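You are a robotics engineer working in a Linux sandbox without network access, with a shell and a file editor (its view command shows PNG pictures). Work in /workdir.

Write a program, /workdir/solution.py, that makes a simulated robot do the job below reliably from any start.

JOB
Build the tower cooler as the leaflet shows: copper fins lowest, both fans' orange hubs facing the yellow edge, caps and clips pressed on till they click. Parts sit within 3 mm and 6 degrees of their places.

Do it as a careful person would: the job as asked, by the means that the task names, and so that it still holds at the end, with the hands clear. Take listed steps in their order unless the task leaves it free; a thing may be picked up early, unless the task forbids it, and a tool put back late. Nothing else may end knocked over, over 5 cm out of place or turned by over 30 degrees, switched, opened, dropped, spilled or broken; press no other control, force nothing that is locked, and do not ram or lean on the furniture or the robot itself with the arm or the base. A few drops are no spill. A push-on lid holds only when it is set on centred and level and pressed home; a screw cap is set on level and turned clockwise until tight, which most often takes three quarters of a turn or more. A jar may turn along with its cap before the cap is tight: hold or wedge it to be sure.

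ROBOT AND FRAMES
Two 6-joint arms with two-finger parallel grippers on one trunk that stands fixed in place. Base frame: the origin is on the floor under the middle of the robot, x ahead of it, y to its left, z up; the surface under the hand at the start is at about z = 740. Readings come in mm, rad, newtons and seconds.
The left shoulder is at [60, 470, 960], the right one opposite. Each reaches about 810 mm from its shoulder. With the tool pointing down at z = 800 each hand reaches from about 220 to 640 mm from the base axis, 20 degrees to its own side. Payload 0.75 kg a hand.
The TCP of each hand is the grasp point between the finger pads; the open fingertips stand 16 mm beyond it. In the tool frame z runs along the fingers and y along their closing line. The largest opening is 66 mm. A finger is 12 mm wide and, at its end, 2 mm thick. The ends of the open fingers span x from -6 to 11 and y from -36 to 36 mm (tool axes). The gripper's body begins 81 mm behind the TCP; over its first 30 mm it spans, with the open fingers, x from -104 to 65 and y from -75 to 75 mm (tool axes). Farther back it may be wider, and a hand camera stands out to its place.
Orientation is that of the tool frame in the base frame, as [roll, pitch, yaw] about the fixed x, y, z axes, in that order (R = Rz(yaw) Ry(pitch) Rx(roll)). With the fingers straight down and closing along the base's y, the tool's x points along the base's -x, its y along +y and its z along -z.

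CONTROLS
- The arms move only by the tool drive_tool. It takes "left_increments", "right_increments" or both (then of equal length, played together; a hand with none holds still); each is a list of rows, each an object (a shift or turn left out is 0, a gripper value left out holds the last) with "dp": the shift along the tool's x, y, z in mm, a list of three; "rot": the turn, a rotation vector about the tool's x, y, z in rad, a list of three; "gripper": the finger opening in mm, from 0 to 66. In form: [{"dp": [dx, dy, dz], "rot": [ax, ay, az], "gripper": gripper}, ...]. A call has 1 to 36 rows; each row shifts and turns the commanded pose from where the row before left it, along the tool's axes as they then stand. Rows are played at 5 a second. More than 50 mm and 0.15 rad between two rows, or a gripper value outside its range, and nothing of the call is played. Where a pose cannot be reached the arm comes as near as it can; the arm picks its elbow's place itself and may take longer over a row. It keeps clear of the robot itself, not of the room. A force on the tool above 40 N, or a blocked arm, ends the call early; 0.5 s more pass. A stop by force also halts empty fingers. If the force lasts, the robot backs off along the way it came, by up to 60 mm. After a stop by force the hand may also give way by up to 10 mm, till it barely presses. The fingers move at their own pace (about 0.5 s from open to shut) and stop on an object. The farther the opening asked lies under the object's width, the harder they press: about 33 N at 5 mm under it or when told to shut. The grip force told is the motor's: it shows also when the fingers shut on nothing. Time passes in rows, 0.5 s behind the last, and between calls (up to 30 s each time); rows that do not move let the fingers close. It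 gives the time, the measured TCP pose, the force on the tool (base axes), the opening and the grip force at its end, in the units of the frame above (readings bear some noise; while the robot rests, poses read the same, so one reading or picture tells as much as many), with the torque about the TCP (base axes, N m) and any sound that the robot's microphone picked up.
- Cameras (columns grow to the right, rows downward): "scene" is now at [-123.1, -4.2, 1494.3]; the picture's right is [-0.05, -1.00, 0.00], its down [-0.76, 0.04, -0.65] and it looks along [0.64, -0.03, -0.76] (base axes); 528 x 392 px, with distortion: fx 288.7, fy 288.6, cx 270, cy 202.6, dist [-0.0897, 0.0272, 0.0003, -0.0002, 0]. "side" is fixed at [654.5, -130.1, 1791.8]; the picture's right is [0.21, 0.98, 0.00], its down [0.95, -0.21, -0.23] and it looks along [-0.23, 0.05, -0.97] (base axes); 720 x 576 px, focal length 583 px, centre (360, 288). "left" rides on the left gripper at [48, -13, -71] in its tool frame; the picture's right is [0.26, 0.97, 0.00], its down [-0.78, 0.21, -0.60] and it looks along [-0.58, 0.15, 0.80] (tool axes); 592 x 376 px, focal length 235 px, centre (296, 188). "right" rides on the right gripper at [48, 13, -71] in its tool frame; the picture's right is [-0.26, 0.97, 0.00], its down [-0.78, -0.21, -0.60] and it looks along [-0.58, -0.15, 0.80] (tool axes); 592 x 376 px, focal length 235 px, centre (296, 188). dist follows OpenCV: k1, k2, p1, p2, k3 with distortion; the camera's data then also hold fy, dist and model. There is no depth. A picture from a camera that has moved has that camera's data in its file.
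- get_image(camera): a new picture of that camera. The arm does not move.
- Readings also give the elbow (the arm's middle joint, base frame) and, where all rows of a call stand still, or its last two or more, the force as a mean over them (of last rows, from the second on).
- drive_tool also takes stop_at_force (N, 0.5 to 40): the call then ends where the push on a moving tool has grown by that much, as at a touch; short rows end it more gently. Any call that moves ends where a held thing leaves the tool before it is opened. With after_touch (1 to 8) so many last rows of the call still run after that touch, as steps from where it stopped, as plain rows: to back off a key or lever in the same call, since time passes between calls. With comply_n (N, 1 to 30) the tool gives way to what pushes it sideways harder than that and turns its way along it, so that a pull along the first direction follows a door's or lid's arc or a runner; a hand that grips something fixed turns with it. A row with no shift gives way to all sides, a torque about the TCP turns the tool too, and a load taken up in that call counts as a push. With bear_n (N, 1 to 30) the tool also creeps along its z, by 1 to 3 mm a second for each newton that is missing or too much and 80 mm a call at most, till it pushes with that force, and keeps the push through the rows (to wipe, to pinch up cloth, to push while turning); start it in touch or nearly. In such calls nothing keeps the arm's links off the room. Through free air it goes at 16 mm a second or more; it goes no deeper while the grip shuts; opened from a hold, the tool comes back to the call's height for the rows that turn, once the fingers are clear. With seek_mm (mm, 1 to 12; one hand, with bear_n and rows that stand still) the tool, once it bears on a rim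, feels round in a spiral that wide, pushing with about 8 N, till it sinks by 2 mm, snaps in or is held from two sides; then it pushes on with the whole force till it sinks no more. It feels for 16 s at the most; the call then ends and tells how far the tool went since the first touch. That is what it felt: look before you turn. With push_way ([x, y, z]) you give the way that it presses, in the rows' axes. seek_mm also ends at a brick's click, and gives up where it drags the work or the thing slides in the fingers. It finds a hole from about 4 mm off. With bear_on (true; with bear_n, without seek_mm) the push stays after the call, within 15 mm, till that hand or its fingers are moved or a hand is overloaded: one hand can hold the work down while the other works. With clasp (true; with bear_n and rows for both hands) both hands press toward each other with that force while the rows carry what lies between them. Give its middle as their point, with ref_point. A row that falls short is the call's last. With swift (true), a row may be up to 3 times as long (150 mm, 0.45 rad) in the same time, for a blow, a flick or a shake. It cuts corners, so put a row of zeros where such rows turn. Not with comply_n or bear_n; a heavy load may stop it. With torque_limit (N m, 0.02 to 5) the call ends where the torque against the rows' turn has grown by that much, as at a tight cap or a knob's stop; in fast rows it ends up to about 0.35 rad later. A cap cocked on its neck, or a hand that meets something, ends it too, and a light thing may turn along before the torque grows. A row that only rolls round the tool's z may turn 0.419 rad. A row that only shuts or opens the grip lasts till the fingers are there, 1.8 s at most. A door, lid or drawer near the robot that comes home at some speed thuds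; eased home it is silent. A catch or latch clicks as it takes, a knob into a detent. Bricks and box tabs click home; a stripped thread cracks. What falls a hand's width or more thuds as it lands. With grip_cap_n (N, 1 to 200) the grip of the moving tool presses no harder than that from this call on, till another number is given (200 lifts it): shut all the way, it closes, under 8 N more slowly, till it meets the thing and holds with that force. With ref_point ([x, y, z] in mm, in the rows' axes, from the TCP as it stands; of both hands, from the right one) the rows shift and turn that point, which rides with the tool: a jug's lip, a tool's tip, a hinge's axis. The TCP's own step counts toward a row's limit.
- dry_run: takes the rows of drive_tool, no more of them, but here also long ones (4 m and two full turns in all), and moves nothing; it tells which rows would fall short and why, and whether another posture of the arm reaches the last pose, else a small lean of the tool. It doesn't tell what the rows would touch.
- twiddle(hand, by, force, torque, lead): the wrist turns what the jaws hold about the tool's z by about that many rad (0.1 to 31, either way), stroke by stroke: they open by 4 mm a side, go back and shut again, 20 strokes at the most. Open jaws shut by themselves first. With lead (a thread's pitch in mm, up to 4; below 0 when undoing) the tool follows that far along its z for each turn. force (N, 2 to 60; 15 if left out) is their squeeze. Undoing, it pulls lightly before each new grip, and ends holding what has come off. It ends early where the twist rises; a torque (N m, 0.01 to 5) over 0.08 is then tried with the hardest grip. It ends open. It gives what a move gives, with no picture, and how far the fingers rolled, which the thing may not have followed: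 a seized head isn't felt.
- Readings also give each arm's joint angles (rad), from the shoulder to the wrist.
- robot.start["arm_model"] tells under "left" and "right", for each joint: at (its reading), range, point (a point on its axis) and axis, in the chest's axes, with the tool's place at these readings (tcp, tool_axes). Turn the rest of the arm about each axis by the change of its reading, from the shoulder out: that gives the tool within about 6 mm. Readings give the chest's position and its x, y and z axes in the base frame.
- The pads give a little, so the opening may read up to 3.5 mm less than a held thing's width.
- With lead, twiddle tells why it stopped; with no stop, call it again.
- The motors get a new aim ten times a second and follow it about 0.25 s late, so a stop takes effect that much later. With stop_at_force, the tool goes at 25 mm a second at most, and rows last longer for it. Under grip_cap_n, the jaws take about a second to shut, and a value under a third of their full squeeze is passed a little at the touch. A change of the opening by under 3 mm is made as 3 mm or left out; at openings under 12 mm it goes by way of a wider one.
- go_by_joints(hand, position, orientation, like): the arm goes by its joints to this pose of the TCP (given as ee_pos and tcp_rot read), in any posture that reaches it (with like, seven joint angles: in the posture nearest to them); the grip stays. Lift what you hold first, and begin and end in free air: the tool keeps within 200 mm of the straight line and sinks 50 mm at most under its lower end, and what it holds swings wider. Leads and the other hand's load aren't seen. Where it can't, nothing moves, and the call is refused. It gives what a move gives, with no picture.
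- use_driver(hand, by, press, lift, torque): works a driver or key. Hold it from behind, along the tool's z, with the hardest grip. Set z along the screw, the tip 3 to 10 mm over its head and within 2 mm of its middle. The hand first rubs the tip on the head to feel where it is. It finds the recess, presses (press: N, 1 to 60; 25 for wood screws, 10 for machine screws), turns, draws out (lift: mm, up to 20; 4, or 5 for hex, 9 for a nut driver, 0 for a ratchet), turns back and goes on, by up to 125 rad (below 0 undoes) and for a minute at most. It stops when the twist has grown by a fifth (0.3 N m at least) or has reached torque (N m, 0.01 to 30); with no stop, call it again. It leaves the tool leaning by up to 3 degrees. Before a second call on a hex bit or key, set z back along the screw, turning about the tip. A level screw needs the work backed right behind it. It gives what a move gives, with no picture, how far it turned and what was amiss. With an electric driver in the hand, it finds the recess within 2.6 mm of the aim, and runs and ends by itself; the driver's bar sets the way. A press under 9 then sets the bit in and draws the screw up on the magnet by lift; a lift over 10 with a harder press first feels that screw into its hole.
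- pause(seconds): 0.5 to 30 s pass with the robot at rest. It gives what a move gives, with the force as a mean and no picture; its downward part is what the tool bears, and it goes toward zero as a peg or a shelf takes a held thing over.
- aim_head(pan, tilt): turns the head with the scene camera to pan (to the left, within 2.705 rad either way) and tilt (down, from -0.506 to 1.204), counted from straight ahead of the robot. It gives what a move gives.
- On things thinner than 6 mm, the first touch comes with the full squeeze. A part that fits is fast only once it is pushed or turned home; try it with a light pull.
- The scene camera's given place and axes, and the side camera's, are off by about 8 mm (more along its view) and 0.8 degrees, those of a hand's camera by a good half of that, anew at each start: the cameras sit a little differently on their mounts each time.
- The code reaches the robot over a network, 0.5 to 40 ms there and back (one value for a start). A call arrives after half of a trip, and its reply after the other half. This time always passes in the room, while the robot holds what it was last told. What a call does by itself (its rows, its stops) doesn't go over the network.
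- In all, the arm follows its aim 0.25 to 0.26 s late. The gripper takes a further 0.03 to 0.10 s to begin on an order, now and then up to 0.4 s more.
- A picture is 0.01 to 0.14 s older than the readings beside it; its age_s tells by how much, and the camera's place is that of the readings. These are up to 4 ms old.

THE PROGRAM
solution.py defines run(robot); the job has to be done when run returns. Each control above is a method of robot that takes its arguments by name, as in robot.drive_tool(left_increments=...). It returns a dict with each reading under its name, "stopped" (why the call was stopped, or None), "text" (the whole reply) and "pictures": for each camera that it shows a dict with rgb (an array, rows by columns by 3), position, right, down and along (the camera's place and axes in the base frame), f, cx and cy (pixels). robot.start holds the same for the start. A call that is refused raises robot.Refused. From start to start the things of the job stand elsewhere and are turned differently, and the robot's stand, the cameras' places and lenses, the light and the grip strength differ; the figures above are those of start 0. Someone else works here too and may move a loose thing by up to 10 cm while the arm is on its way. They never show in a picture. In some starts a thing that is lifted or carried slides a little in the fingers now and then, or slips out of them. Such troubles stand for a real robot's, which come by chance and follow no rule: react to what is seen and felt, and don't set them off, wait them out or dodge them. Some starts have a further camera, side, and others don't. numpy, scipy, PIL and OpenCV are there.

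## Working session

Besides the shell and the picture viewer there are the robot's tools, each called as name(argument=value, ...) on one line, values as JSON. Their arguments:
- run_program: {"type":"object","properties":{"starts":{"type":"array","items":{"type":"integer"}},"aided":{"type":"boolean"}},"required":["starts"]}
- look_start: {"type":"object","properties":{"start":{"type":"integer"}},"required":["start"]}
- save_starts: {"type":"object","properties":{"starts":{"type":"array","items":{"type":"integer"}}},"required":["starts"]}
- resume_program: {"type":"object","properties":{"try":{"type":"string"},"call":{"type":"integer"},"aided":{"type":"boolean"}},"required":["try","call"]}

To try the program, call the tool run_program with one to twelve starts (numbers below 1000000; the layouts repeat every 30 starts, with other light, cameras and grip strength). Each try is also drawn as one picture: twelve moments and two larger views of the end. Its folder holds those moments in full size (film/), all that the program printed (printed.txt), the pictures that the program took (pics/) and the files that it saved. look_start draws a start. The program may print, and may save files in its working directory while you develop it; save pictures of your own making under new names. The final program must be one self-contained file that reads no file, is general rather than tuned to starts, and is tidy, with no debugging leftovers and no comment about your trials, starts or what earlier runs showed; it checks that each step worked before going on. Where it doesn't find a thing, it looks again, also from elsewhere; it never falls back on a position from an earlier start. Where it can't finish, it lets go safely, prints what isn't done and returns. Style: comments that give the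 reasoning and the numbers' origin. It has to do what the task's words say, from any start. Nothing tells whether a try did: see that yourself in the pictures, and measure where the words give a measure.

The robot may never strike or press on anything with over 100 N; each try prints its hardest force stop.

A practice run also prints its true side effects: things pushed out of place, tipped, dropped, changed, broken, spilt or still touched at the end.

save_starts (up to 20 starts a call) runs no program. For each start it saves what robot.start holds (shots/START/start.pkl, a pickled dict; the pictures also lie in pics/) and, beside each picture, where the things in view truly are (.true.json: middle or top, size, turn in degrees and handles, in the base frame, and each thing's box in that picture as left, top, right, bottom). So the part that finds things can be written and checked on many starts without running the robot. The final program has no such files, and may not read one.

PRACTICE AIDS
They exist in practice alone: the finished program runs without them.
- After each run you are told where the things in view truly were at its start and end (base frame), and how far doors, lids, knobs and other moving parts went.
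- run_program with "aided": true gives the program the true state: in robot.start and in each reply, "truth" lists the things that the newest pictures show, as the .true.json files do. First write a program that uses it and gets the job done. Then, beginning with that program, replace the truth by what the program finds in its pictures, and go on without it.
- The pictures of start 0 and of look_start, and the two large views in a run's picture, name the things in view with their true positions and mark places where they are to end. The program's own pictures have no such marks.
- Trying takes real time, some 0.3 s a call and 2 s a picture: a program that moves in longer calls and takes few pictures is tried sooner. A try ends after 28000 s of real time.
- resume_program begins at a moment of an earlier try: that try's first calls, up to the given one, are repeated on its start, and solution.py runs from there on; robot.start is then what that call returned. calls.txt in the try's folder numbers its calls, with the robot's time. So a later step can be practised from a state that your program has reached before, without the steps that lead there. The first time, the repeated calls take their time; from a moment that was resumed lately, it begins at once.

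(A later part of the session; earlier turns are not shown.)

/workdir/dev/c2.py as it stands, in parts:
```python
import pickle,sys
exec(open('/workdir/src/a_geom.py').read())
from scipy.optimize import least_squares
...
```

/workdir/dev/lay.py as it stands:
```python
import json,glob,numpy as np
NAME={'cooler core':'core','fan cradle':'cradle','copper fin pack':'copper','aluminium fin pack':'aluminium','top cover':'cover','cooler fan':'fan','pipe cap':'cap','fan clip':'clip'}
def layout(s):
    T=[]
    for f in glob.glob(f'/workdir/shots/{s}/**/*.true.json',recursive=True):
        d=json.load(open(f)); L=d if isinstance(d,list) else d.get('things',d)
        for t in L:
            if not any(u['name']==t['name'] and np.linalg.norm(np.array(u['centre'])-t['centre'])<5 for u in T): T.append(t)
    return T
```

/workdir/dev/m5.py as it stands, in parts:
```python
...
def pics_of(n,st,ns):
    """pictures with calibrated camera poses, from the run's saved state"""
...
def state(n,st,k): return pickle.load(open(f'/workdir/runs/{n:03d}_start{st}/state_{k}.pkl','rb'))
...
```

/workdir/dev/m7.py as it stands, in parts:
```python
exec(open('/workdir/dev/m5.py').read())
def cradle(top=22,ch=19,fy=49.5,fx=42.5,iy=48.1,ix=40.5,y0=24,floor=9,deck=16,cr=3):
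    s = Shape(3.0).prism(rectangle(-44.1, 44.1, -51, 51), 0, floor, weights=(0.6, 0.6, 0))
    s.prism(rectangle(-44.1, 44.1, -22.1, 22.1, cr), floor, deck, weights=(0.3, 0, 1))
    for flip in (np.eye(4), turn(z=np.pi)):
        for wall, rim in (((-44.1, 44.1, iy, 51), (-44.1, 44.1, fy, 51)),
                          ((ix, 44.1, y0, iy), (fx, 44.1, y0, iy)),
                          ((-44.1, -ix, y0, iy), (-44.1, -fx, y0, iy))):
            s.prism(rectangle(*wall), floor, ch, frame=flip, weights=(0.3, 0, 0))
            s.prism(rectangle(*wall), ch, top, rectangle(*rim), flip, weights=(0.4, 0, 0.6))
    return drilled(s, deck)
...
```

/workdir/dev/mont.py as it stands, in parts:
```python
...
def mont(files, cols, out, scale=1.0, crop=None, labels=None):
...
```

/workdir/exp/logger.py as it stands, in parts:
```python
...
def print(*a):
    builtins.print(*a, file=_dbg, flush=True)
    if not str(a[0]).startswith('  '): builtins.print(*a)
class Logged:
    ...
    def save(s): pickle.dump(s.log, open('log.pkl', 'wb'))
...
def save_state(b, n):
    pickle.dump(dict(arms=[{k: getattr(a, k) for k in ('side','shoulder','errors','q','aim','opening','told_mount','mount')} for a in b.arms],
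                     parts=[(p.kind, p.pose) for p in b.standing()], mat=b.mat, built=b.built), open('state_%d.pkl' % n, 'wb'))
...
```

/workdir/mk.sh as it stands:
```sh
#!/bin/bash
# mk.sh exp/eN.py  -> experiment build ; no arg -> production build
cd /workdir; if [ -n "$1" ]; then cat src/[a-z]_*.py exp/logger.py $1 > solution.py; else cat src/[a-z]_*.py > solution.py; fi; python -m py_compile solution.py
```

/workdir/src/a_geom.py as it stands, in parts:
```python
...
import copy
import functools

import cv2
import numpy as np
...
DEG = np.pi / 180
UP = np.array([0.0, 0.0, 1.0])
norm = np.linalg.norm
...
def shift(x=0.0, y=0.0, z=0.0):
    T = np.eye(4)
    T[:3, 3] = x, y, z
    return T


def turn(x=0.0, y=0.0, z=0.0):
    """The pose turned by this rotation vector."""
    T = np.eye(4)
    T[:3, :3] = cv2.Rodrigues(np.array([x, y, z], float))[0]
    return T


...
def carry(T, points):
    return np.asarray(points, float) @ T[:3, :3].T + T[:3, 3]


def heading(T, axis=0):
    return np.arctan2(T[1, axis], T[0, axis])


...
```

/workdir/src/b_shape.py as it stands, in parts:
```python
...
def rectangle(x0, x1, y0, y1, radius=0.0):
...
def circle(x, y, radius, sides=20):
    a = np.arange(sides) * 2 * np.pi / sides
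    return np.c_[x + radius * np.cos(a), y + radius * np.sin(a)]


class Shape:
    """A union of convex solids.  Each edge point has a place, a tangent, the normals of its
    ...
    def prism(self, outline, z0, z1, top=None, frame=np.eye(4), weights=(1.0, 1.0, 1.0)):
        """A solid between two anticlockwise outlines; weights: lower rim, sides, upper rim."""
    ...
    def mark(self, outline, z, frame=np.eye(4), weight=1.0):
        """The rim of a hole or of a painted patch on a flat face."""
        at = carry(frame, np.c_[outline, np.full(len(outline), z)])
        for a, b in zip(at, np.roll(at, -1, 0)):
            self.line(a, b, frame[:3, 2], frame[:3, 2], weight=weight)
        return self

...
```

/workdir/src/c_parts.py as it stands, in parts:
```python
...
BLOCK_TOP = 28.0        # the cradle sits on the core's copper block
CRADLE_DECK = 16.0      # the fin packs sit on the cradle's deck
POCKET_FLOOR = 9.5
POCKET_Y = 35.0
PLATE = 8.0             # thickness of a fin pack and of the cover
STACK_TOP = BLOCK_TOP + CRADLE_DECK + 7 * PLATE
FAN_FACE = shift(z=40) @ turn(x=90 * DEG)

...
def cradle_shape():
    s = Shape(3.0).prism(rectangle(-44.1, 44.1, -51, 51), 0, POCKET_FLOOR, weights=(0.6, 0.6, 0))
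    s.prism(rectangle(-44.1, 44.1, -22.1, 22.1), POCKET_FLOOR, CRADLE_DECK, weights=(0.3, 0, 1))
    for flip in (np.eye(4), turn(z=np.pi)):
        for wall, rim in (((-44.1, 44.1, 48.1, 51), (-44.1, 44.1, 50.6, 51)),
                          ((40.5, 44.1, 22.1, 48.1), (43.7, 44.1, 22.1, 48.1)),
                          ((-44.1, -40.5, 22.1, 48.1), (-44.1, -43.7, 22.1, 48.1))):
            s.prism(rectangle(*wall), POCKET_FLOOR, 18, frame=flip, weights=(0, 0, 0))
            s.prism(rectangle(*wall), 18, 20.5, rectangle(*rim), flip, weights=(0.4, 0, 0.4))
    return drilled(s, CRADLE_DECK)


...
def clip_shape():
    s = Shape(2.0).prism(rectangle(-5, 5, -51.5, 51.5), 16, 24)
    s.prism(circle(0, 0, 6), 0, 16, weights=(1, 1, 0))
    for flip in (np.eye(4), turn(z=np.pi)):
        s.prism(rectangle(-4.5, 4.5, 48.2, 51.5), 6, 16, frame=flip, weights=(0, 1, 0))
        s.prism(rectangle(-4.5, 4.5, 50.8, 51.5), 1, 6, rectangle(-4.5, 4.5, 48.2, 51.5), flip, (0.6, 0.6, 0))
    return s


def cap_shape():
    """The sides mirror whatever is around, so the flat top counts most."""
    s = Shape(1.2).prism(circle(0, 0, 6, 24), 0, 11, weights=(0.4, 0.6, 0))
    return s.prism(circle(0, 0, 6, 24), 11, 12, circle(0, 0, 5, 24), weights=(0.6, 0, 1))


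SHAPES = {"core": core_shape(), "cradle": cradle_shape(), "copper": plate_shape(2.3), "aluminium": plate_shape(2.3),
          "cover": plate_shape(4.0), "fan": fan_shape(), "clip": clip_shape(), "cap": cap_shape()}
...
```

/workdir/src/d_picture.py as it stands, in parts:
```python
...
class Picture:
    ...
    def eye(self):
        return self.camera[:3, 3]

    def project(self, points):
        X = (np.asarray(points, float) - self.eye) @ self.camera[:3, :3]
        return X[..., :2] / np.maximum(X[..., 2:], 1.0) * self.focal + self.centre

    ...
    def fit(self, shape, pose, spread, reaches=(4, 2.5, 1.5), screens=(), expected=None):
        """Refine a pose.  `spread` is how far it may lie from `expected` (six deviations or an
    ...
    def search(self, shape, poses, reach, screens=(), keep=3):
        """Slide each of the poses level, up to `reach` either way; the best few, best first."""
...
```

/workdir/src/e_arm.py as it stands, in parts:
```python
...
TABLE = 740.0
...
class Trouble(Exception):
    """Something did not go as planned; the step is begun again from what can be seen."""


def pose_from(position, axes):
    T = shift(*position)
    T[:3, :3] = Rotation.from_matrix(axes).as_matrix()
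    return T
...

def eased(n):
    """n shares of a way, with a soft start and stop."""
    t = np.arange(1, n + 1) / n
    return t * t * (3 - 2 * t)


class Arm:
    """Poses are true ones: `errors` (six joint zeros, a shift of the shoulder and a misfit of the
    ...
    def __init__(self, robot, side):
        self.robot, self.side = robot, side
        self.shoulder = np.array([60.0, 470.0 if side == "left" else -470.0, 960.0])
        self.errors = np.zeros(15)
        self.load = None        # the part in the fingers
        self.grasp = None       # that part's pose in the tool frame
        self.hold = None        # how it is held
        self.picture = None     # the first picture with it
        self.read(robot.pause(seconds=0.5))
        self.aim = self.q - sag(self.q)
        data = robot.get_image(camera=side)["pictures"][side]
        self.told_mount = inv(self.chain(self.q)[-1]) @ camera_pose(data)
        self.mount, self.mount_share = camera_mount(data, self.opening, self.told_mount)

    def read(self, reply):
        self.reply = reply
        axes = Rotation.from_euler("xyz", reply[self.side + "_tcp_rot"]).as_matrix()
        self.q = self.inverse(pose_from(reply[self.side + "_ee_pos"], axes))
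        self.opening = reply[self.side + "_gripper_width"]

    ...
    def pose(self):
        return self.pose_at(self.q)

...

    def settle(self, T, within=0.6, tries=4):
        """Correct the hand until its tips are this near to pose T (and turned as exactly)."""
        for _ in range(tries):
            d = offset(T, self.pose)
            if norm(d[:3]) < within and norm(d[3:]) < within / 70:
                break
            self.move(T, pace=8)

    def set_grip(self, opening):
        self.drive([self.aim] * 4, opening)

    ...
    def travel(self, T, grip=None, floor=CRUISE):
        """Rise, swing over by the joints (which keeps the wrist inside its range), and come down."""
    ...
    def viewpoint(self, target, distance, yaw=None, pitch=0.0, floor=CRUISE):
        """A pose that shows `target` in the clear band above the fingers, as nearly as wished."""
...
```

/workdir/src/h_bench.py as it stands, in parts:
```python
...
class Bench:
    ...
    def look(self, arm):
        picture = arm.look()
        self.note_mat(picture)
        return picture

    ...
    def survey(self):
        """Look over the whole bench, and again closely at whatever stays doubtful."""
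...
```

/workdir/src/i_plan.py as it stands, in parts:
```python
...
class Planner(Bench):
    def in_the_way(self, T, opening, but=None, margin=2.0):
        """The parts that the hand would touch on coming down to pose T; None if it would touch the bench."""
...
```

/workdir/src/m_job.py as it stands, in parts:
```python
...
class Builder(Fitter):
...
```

View /workdir/v/a.png

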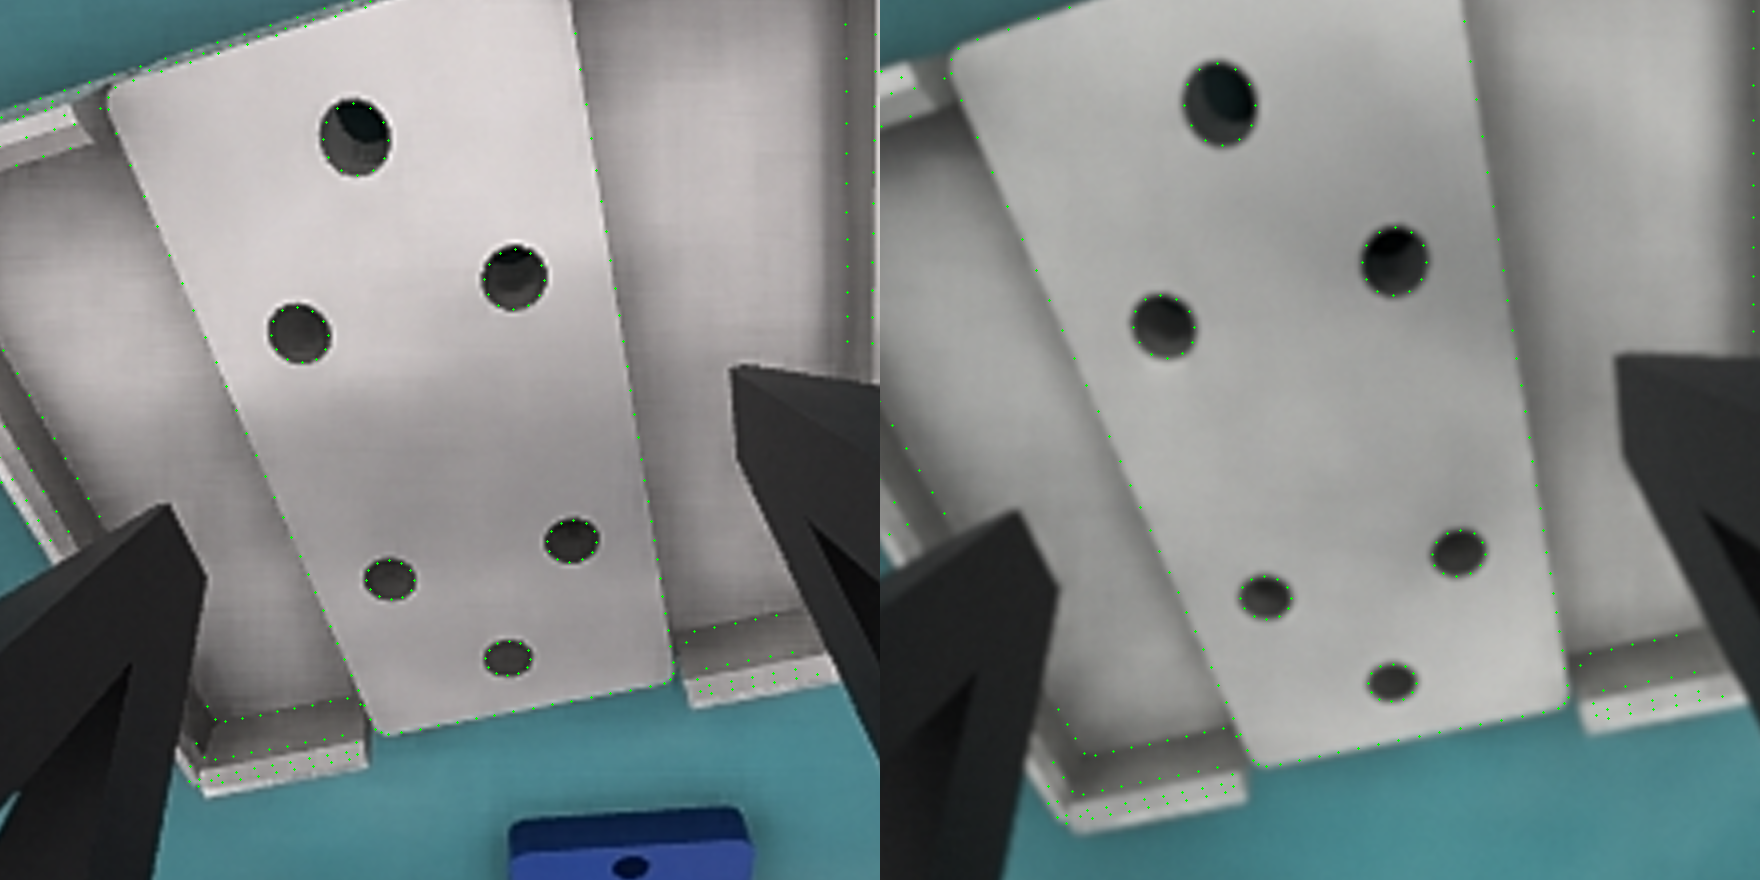

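```bash
cd /workdir; sed -i 's/^P=tune(cradle.*/P=tune(cradle,dict(ch=19,fy=49.5,fx=42.5,iy=48.1,ix=40.5,y0=24.8,cr=2.2,ox=44.1,oy=51),items,(3,3,3,.1,.1,.1),(1.2,.6,.3))/; s/def cradle(top=22,/def cradle(ox=44.1,oy=51,top=22,/; s/(-44.1, 44.1, iy, 51), (-44.1, 44.1, fy, 51)/(-ox, ox, iy, oy), (-ox, ox, fy, oy)/; s/((ix, 44.1, y0, iy), (fx, 44.1, y0, iy))/((ix, ox, y0, iy), (fx, ox, y0, iy))/; s/((-44.1, -ix, y0, iy), (-44.1, -fx, y0, iy))/((-ox, -ix, y0, iy), (-ox, -fx, y0, iy))/; s/^Q=tune.*//; s/^crops.*/crops([items[0],items[1],items[2],items[6]],cradle(**P),"\/workdir\/v\/a.png",3,150)/' dev/m7.py; python dev/m7.py | head -2
```

```text
73 0.89; 75 0.83; 81 0.74; 125 0.83; 127 0.87; 133 0.8; 88 0.89; 90 0.83; 96 0.74; start 0.772
0.824 {'ch': 17.5, 'fy': 48.6, 'fx': 42.5, 'iy': 48.1, 'ix': 40.5, 'y0': 24.8, 'cr': 2.2, 'ox': 44.1, 'oy': 48.6}
```

View /workdir/v/a.png

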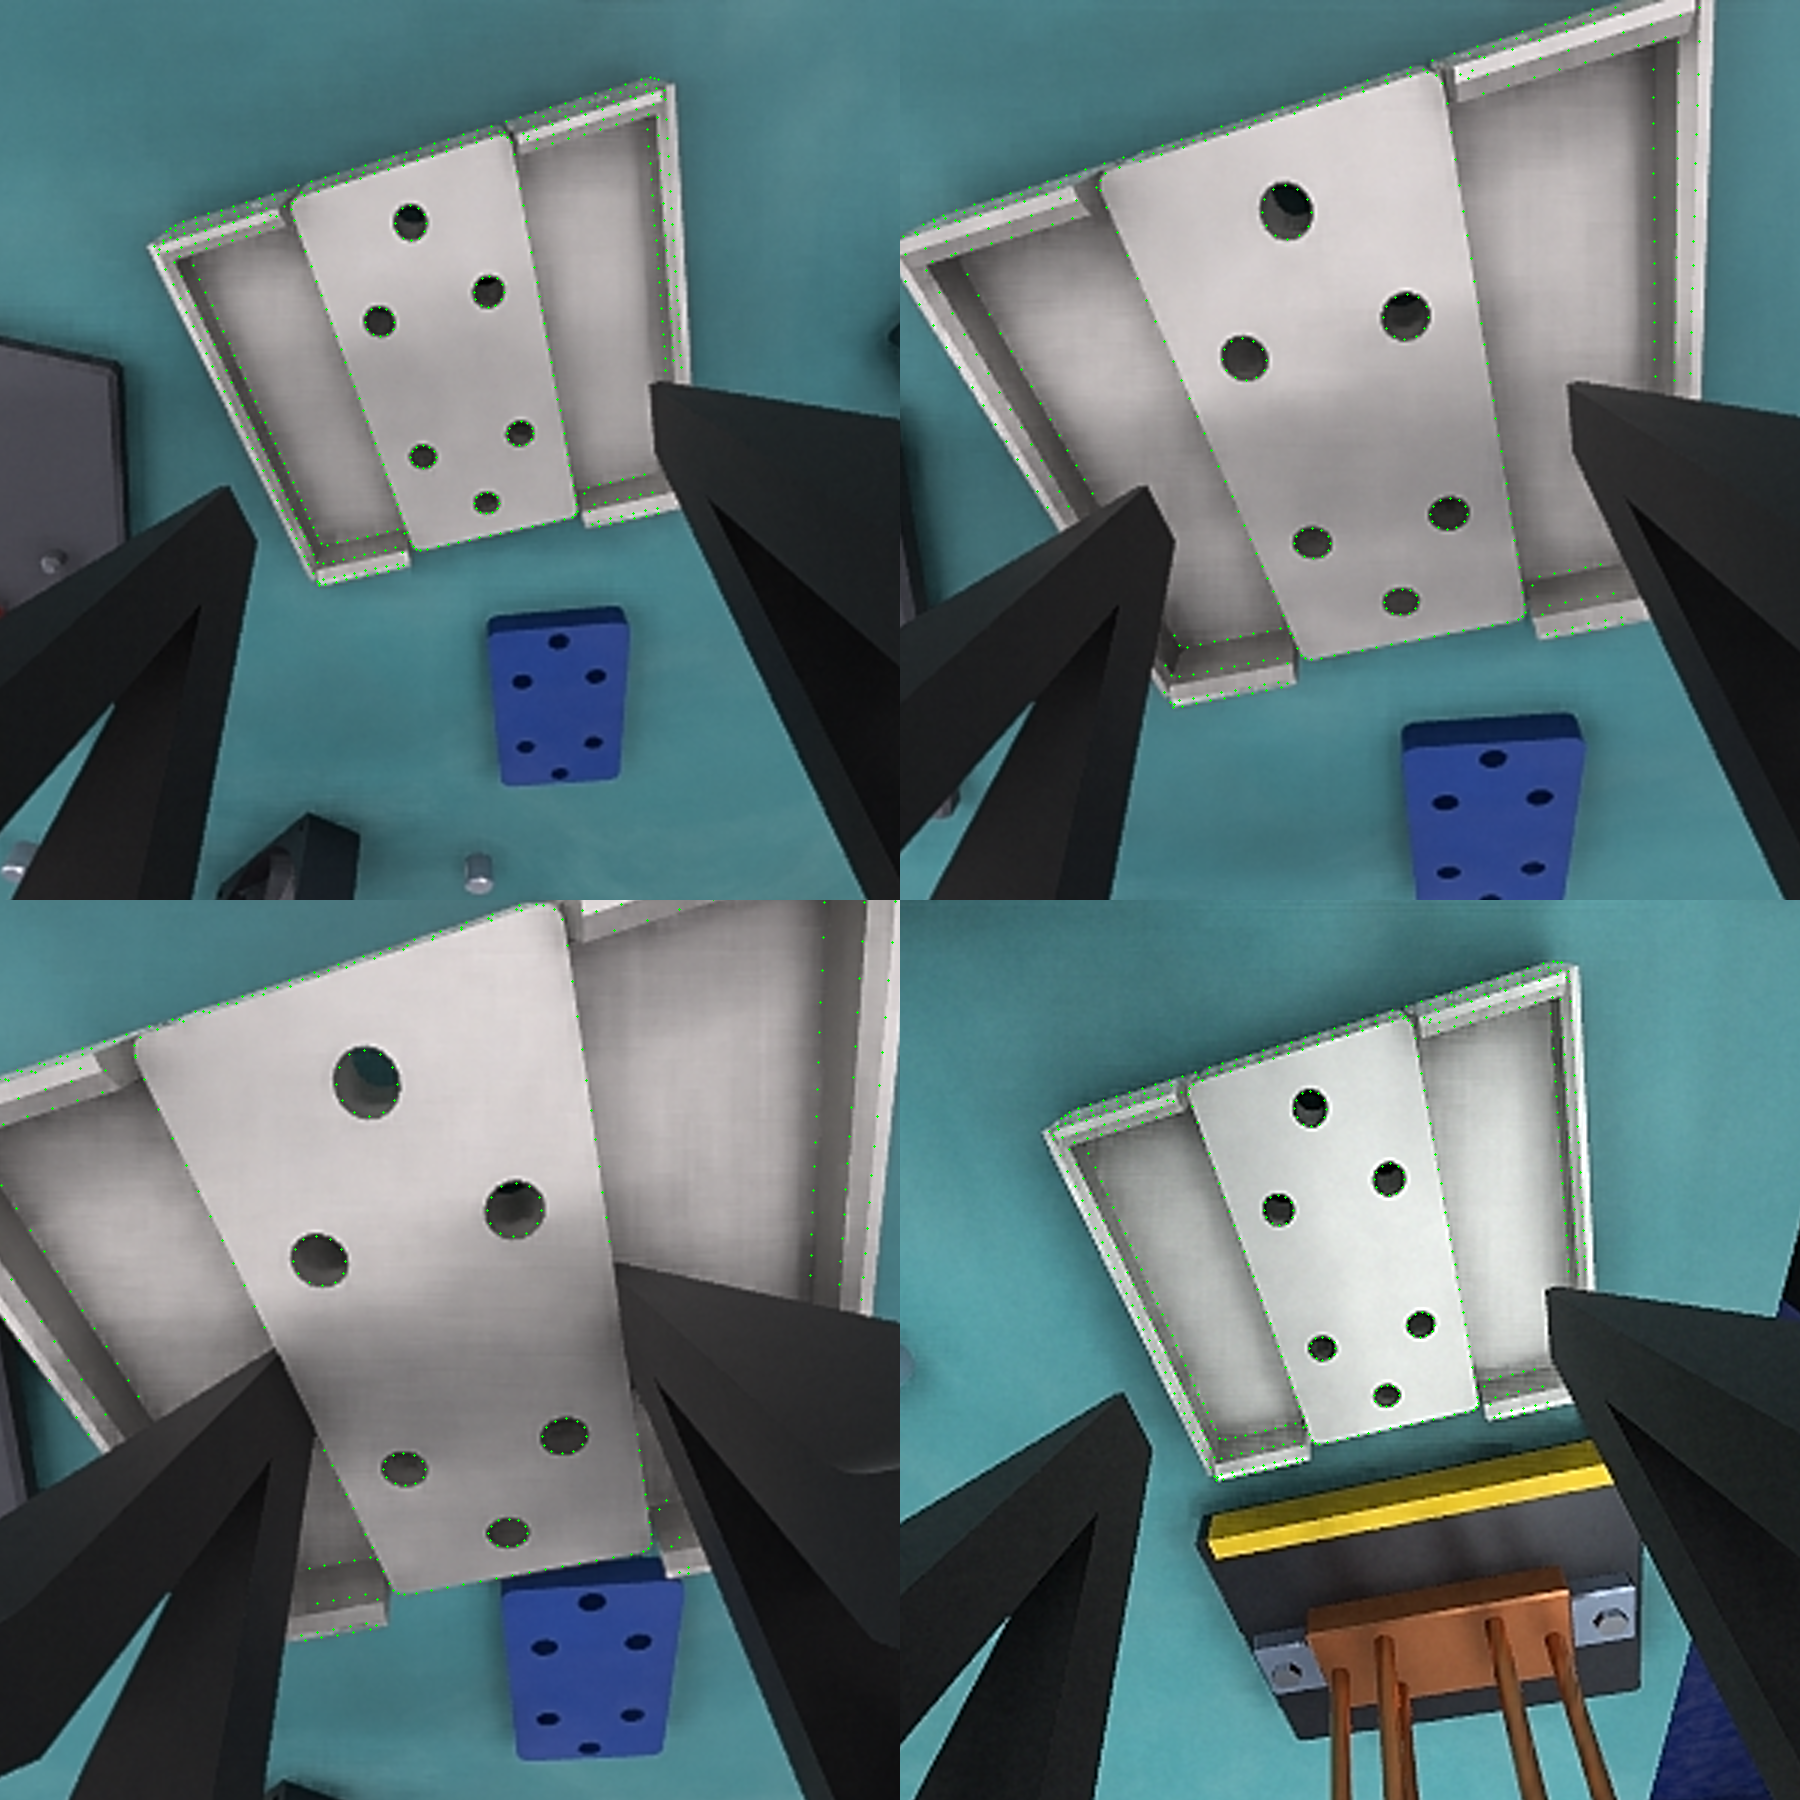

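```bash
cd /workdir; python - <<'E'
def sub(f,a,b):
    s=open(f).read(); assert s.count(a)==1,(f,a,s.count(a)); open(f,'w').write(s.replace(a,b))
f='src/c_parts.py'
sub(f,'POCKET_FLOOR = 9.5','POCKET_FLOOR = 9.0')
sub(f,'''PLATE = 8.0             # thickness of a fin pack and of the cover
STACK_TOP = BLOCK_TOP + CRADLE_DECK + 7 * PLATE''','''PLATE = 8.0             # thickness of a fin pack and of the cover
LAYER = 8.45            # and their distance in the stack
STACK_TOP = BLOCK_TOP + CRADLE_DECK + 6 * LAYER + PLATE''')
sub(f,'''    s.prism(rectangle(-44.1, 44.1, -22.1, 22.1), POCKET_FLOOR, CRADLE_DECK, weights=(0.3, 0, 1))
    for flip in (np.eye(4), turn(z=np.pi)):
        for wall, rim in (((-44.1, 44.1, 48.1, 51), (-44.1, 44.1, 50.6, 51)),
                          ((40.5, 44.1, 22.1, 48.1), (43.7, 44.1, 22.1, 48.1)),
                          ((-44.1, -40.5, 22.1, 48.1), (-44.1, -43.7, 22.1, 48.1))):
            s.prism(rectangle(*wall), POCKET_FLOOR, 18, frame=flip, weights=(0, 0, 0))
            s.prism(rectangle(*wall), 18, 20.5, rectangle(*rim), flip, weights=(0.4, 0, 0.4))''','''    s.prism(rectangle(-44.1, 44.1, -22.1, 22.1, 2.2), POCKET_FLOOR, CRADLE_DECK, weights=(0.3, 0, 1))
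    for flip in (np.eye(4), turn(z=np.pi)):
        for wall, rim in (((-44.1, 44.1, 48.1, 51), (-44.1, 44.1, 49.6, 51)),
                          ((40.5, 44.1, 24.8, 48.1), (42.5, 44.1, 24.8, 48.1)),
                          ((-44.1, -40.5, 24.8, 48.1), (-44.1, -42.5, 24.8, 48.1))):
            s.prism(rectangle(*wall), POCKET_FLOOR, 17.5, frame=flip, weights=(0, 0, 0))
            s.prism(rectangle(*wall), 17.5, 22, rectangle(*rim), flip, weights=(0.3, 0, 0.3))''')
sub(f,'''    s = Shape(2.0).prism(rectangle(-5, 5, -51.5, 51.5), 16, 24)
    s.prism(circle(0, 0, 6), 0, 16, weights=(1, 1, 0))
    for flip in (np.eye(4), turn(z=np.pi)):
        s.prism(rectangle(-4.5, 4.5, 48.2, 51.5), 6, 16, frame=flip, weights=(0, 1, 0))
        s.prism(rectangle(-4.5, 4.5, 50.8, 51.5), 1, 6, rectangle(-4.5, 4.5, 48.2, 51.5), flip, (0.6, 0.6, 0))''','''    s = Shape(2.0).prism(rectangle(-5, 5, -51.5, 51.5), 14.7, 24)
    s.prism(circle(0, 0, 5.9), 0, 14.7, weights=(1, 1, 0))
    for flip in (np.eye(4), turn(z=np.pi)):
        s.prism(rectangle(-5, 5, 48.2, 51.5), 5.2, 14.7, frame=flip, weights=(0, 1, 0))
        s.prism(rectangle(-5, 5, 50.8, 51.5), 1.4, 5.2, rectangle(-5, 5, 48.2, 51.5), flip, (0.6, 0.6, 0))''')
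sub(f,'''    return s.prism(circle(0, 0, 6, 24), 11, 12, circle(0, 0, 5, 24), weights=(0.6, 0, 1))''','''    return s.prism(circle(0, 0, 6, 24), 11, 12.3, circle(0, 0, 5.05, 24), weights=(0.6, 0, 1))''')
E
cat > exp/e13.py <<'E'
def run(robot):
    r=Logged(robot); t=time.process_time()
    try:
        b=Builder(r); b.survey(); save_state(b,r.n); arm=b.arms[1]
        lying=[t for t in r.truth if t['name']=='pipe cap' and t['tilt']>20]; print(lying)
        for t in lying[:2]:
            c=np.array(t['centre']); print(r.n)
            for yaw in (0,1.2,-1.2,2.2,-2.2):
                T=arm.viewpoint(c,140,yaw,floor=TABLE+40)
                if T is not None and b.in_the_way(T,30)==[]: arm.travel(T,grip=26); arm.look()
    except Exception: print(traceback.format_exc()[-300:])
    r.save()
E
./mk.sh exp/e13.py; python - <<'E'
import sys; sys.path.insert(0,'/workdir/dev')
from lay import *
for s in range(30):
    for t in layout(s):
        if t['name']=='pipe cap' and t['tilt']>8: print(s,t)
E
```

```text
27 {'name': 'pipe cap', 'centre': [375.0, -332.0, 746.0], 'size': [12.0, 12.0, 12.0], 'yaw': -95.0, 'tilt': 90, 'foot_top_z': [738.0, 753.0], 'box': [377, 504, 395, 520]}
28 {'name': 'pipe cap', 'centre': [392.0, -330.0, 746.0], 'size': [12.0, 12.0, 12.0], 'yaw': -159.0, 'tilt': 90, 'foot_top_z': [738.0, 753.0], 'box': [206, 219, 214, 227]}
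```

run_program(starts=[27,28], aided=true)

```text
start 27: the program ran to its end; ended at 92 s after 51 calls; force stops 0; side effects: none; picture: runs/021_start27/film.png
truly, at the start (base frame, mm): cooler core middle [546.0, 22.0, 796.0], turned -179.0 degrees; fan cradle middle [453.0, -144.0, 751.0], turned -92.0 degrees; copper fin pack middle [393.0, 164.0, 759.0], turned -97.0 degrees; copper fin pack middle [481.0, 261.0, 759.0], turned -97.0 degrees; aluminium fin pack middle [332.0, 281.0, 759.0], turned -97.0 degrees; aluminium fin pack middle [467.0, 154.0, 759.0], turned -97.0 degrees; aluminium fin pack middle [318.0, 174.0, 759.0], turned -97.0 degrees; aluminium fin pack middle [407.0, 271.0, 759.0], turned -97.0 degrees; top cover middle [389.0, -5.0, 744.0], turned -129.0 degrees; cooler fan middle [578.0, -168.0, 780.0], turned -45.0 degrees; cooler fan middle [587.0, -362.0, 780.0], turned -31.0 degrees; pipe cap middle [290.0, -203.0, 746.0], turned -142.0 degrees; pipe cap middle [375.0, -332.0, 746.0], turned -95.0 degrees; pipe cap middle [651.0, -217.0, 746.0], turned 131.0 degrees; pipe cap middle [598.0, -280.0, 746.0], turned -111.0 degrees; fan clip middle [429.0, -278.0, 754.0], turned 87.0 degrees
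truly, at the end (base frame, mm): cooler core middle [546.0, 22.0, 796.0], turned -179.0 degrees; fan cradle middle [453.0, -144.0, 751.0], turned -92.0 degrees; copper fin pack middle [393.0, 164.0, 759.0], turned -97.0 degrees; copper fin pack middle [481.0, 261.0, 759.0], turned -97.0 degrees; aluminium fin pack middle [332.0, 281.0, 759.0], turned -97.0 degrees; aluminium fin pack middle [467.0, 154.0, 759.0], turned -97.0 degrees; aluminium fin pack middle [318.0, 174.0, 759.0], turned -97.0 degrees; aluminium fin pack middle [407.0, 271.0, 759.0], turned -97.0 degrees; top cover middle [389.0, -5.0, 744.0], turned -129.0 degrees; cooler fan middle [578.0, -168.0, 780.0], turned -45.0 degrees; cooler fan middle [587.0, -362.0, 780.0], turned -31.0 degrees; pipe cap middle [290.0, -203.0, 746.0], turned -142.0 degrees; pipe cap middle [375.0, -332.0, 746.0], turned -95.0 degrees; pipe cap middle [651.0, -217.0, 746.0], turned 131.0 degrees; pipe cap middle [598.0, -280.0, 746.0], turned -111.0 degrees; fan clip middle [429.0, -278.0, 754.0], turned 87.0 degrees
[{'name': 'pipe cap', 'centre': [375.0, -332.0, 746.0], 'size': [12.0, 12.0, 12.0], 'yaw': -95.0, 'tilt': 90, 'foot_top_z': [738.0, 753.0]}]
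40

start 28: the program ran to its end; ended at 95 s after 51 calls; force stops 0; side effects: none; picture: runs/021_start28/film.png
truly, at the start (base frame, mm): cooler core middle [504.0, 59.0, 796.0], turned 71.0 degrees; fan cradle middle [324.0, -60.0, 751.0], turned 131.0 degrees; copper fin pack middle [428.0, 259.0, 759.0], turned -112.0 degrees; copper fin pack middle [537.0, 332.0, 759.0], turned -112.0 degrees; aluminium fin pack middle [398.0, 388.0, 759.0], turned -112.0 degrees; aluminium fin pack middle [497.0, 232.0, 759.0], turned -112.0 degrees; aluminium fin pack middle [358.0, 287.0, 759.0], turned -112.0 degrees; aluminium fin pack middle [468.0, 360.0, 759.0], turned -112.0 degrees; top cover middle [539.0, -97.0, 744.0], turned -104.0 degrees; cooler fan middle [531.0, -236.0, 780.0], turned 44.0 degrees; cooler fan middle [439.0, -99.0, 780.0], turned 114.0 degrees; pipe cap middle [392.0, -330.0, 746.0], turned -159.0 degrees; pipe cap middle [378.0, -264.0, 754.0], turned 44.0 degrees; pipe cap middle [546.0, -97.0, 754.0], turned 17.0 degrees; pipe cap middle [275.0, -170.0, 746.0], turned -145.0 degrees; fan clip middle [679.0, -201.0, 746.0], turned 128.0 degrees
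truly, at the end (base frame, mm): cooler core middle [504.0, 59.0, 796.0], turned 71.0 degrees; fan cradle middle [324.0, -60.0, 751.0], turned 131.0 degrees; copper fin pack middle [428.0, 259.0, 759.0], turned -112.0 degrees; copper fin pack middle [537.0, 332.0, 759.0], turned -112.0 degrees; aluminium fin pack middle [398.0, 388.0, 759.0], turned -112.0 degrees; aluminium fin pack middle [497.0, 232.0, 759.0], turned -112.0 degrees; aluminium fin pack middle [358.0, 287.0, 759.0], turned -112.0 degrees; aluminium fin pack middle [468.0, 360.0, 759.0], turned -112.0 degrees; top cover middle [539.0, -97.0, 744.0], turned -104.0 degrees; cooler fan middle [531.0, -236.0, 780.0], turned 44.0 degrees; cooler fan middle [439.0, -99.0, 780.0], turned 114.0 degrees; pipe cap middle [392.0, -330.0, 746.0], turned -159.0 degrees; pipe cap middle [378.0, -264.0, 754.0], turned 44.0 degrees; pipe cap middle [546.0, -97.0, 754.0], turned 17.0 degrees; pipe cap middle [275.0, -170.0, 746.0], turned -145.0 degrees; fan clip middle [679.0, -201.0, 746.0], turned 128.0 degrees
[{'name': 'pipe cap', 'centre': [392.0, -330.0, 746.0], 'size': [12.0, 12.0, 12.0], 'yaw': -159.0, 'tilt': 90, 'foot_top_z': [738.0, 753.0]}]
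40
```

```bash
cd /workdir; cat > dev/m8.py <<'E'
exec(open('/workdir/dev/m5.py').read())
ims=[];lab=[]
for st in (27,28):
    pics=pics_of(21,st,range(41,60)); T=min([T for k,T in state(21,st,40)['parts'] if k=='cap'],key=lambda T:norm(T[:2,3]-(385,-330)))
    for n,p in pics.items():
        c=p.project(T[:3,3]+(0,0,3)).astype(int); ims.append(cv2.resize(np.ascontiguousarray(p.rgb[c[1]-28:c[1]+28,c[0]-28:c[0]+28,::-1]),None,fx=6,fy=6,interpolation=cv2.INTER_CUBIC)); lab.append(n)
mont(ims,5,'/workdir/v/a.png',labels=lab)
E
python dev/m8.py
```

```text
(no output)
```

View /workdir/v/a.png

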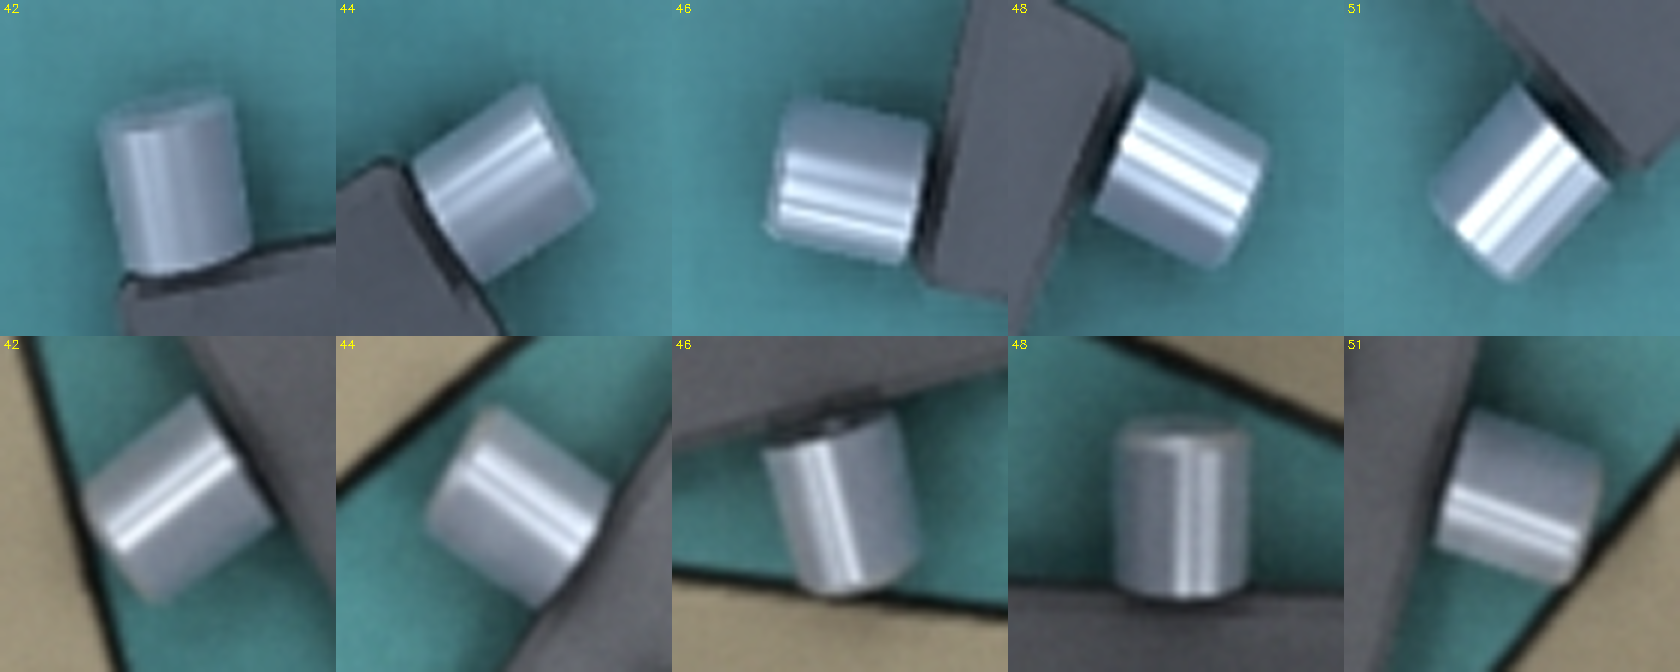

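```bash
cd /workdir; python - <<'E'
def sub(f,a,b):
    s=open(f).read(); assert s.count(a)==1,(f,a,s.count(a)); open(f,'w').write(s.replace(a,b))
# ---------------- arm
f='src/e_arm.py'
sub(f,'''    """Something did not go as planned; the step is begun again from what can be seen."""
''','''    """Something did not go as planned; the step is begun again from what can be seen."""

    def __init__(self, message, lost=None):
        super().__init__(message)
        self.lost = lost        # a part that has to be looked for
''')
sub(f,'''def eased(n):
    """n shares of a way, with a soft start and stop."""
    t = np.arange(1, n + 1) / n
    return t * t * (3 - 2 * t)


''','')
s=open(f).read(); a=s.index('    def settle('); b=s.index('    def set_grip'); open(f,'w').write(s[:a]+s[b:])
sub(f,'''        self.picture = None     # the first picture with it
''','''        self.picture = None     # the first picture with it
        self.clicked = False    # whether a click was heard since this was last cleared
''')
sub(f,'''        self.reply = reply
''','''        self.reply = reply
        self.clicked |= bool(re.search("heard:.*(snap|click)", reply["text"]))
''')
sub('src/a_geom.py','import functools\n','import functools\nimport re\n')
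sub('src/c_parts.py','''    return s.prism(circle(0, 0, 6, 24), 11, 12.3,''','''    s.mark(circle(0, 0, 3.2, 12), 0, turn(x=np.pi))
    return s.prism(circle(0, 0, 6, 24), 11, 12.3,''')
sub('src/c_parts.py','weights=(0.4, 0.6, 0))\n    s.mark','weights=(0.6, 0.6, 0))\n    s.mark')
E
cat > dev/m9.py <<'E'
exec(open('/workdir/dev/m5.py').read())
def cap_at(place,tilt,yaw=0): return shift(*place)@turn(z=yaw)@turn(y=tilt*DEG)@shift(z=-6)
def classify(p,place):
    out=[]
    for tilt,yaws in ((0,(0,)),(180,(0,)),(90,np.arange(12)*30*DEG)):
        poses=p.search(SHAPES['cap'],[cap_at(place,tilt,y) for y in yaws],10,keep=4 if tilt==90 else 2)
        fits=[p.fit(SHAPES['cap'],T,(8,8,8,0.3 if tilt==90 else .01,.01,.01),(2.5,1.5,1.2)) for T in poses]
        if tilt==90:
            f=max(fits,key=lambda f:f.share); fits.append(p.fit(SHAPES['cap'],f.pose@shift(z=12)@turn(x=np.pi),(3,3,3,0.3,.01,.01),(2.5,1.5,1.2))); fits=[f,fits[-1]]
            fits.sort(key=lambda f:-f.share)
        else: fits=[max(fits,key=lambda f:f.share)]
        for f in fits:
            c=carry(f.pose,(0,0,6)); out.append('%d:%.2f z%.0f'%(tilt,f.share,c[2]-746)+(' a%.0f'%(heading(f.pose,2)/DEG) if tilt==90 else ''))
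    return out
for st in (27,28):
    pics=pics_of(21,st,range(41,60)); T=min([T for k,T in state(21,st,40)['parts'] if k=='cap'],key=lambda T:norm(T[:2,3]-(385,-330)))
    for n,p in pics.items(): print(st,n,classify(p,np.r_[T[:2,3],746]))
ns=(256,258,305,307,352,354,390,392); pics=pics_of(20,16,ns)
for m in ns:
    T=min([T for kk,T in state(20,16,254)['parts'] if kk=='cap'],key=lambda T:norm(T[:2,3]-pics[(m+2) if m in(256,305,352,390) else m].tool[:2,3])); print(m,classify(pics[m],T[:3,3]+6*UP))
E
python dev/m9.py
```

```text
27 42 ['0:0.50 z5', '180:0.56 z-14', '90:0.82 z-7 a-95', '90:0.72 z-7 a85']
27 44 ['0:0.46 z-1', '180:0.58 z-3', '90:0.74 z2 a175', '90:0.61 z1 a-1']
27 46 ['0:0.51 z12', '180:0.52 z10', '90:0.65 z1 a-6', '90:0.59 z1 a174']
27 48 ['0:0.50 z-3', '180:0.48 z3', '90:0.81 z-2 a175', '90:0.78 z-3 a-5']
27 51 ['0:0.45 z-0', '180:0.45 z1', '90:0.69 z-2 a-5', '90:0.61 z-4 a173']
28 42 ['0:0.42 z-1', '180:0.40 z3', '90:0.78 z-0 a111', '90:0.74 z1 a-70']
28 44 ['0:0.40 z11', '180:0.43 z9', '90:0.72 z2 a-69', '90:0.71 z3 a111']
28 46 ['0:0.46 z6', '180:0.48 z4', '90:0.69 z-0 a-162', '90:0.64 z-6 a19']
28 48 ['0:0.51 z1', '180:0.55 z-2', '90:0.77 z2 a-70', '90:0.67 z2 a110']
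28 51 ['0:0.47 z2', '180:0.52 z13', '90:0.82 z3 a-69', '90:0.74 z2 a110']
256 ['0:0.86 z7', '180:0.67 z5', '90:0.66 z3 a-67', '90:0.62 z2 a101']
258 ['0:0.89 z9', '180:0.68 z8', '90:0.67 z5 a-69', '90:0.42 z4 a107']
305 ['0:0.86 z1', '180:0.66 z-1', '90:0.63 z-8 a84', '90:0.55 z-10 a-87']
307 ['0:0.83 z1', '180:0.61 z0', '90:0.62 z-9 a-4', '90:0.56 z-7 a179']
352 ['0:0.78 z1', '180:0.59 z-1', '90:0.59 z-7 a92', '90:0.43 z-8 a-83']
354 ['0:0.86 z1', '180:0.68 z-0', '90:0.67 z-4 a-70', '90:0.53 z-7 a102']
390 ['0:0.83 z3', '180:0.68 z1', '90:0.67 z-3 a-68', '90:0.50 z-5 a110']
392 ['0:0.89 z1', '180:0.67 z1', '90:0.72 z-0 a94', '90:0.57 z-4 a-83']
```

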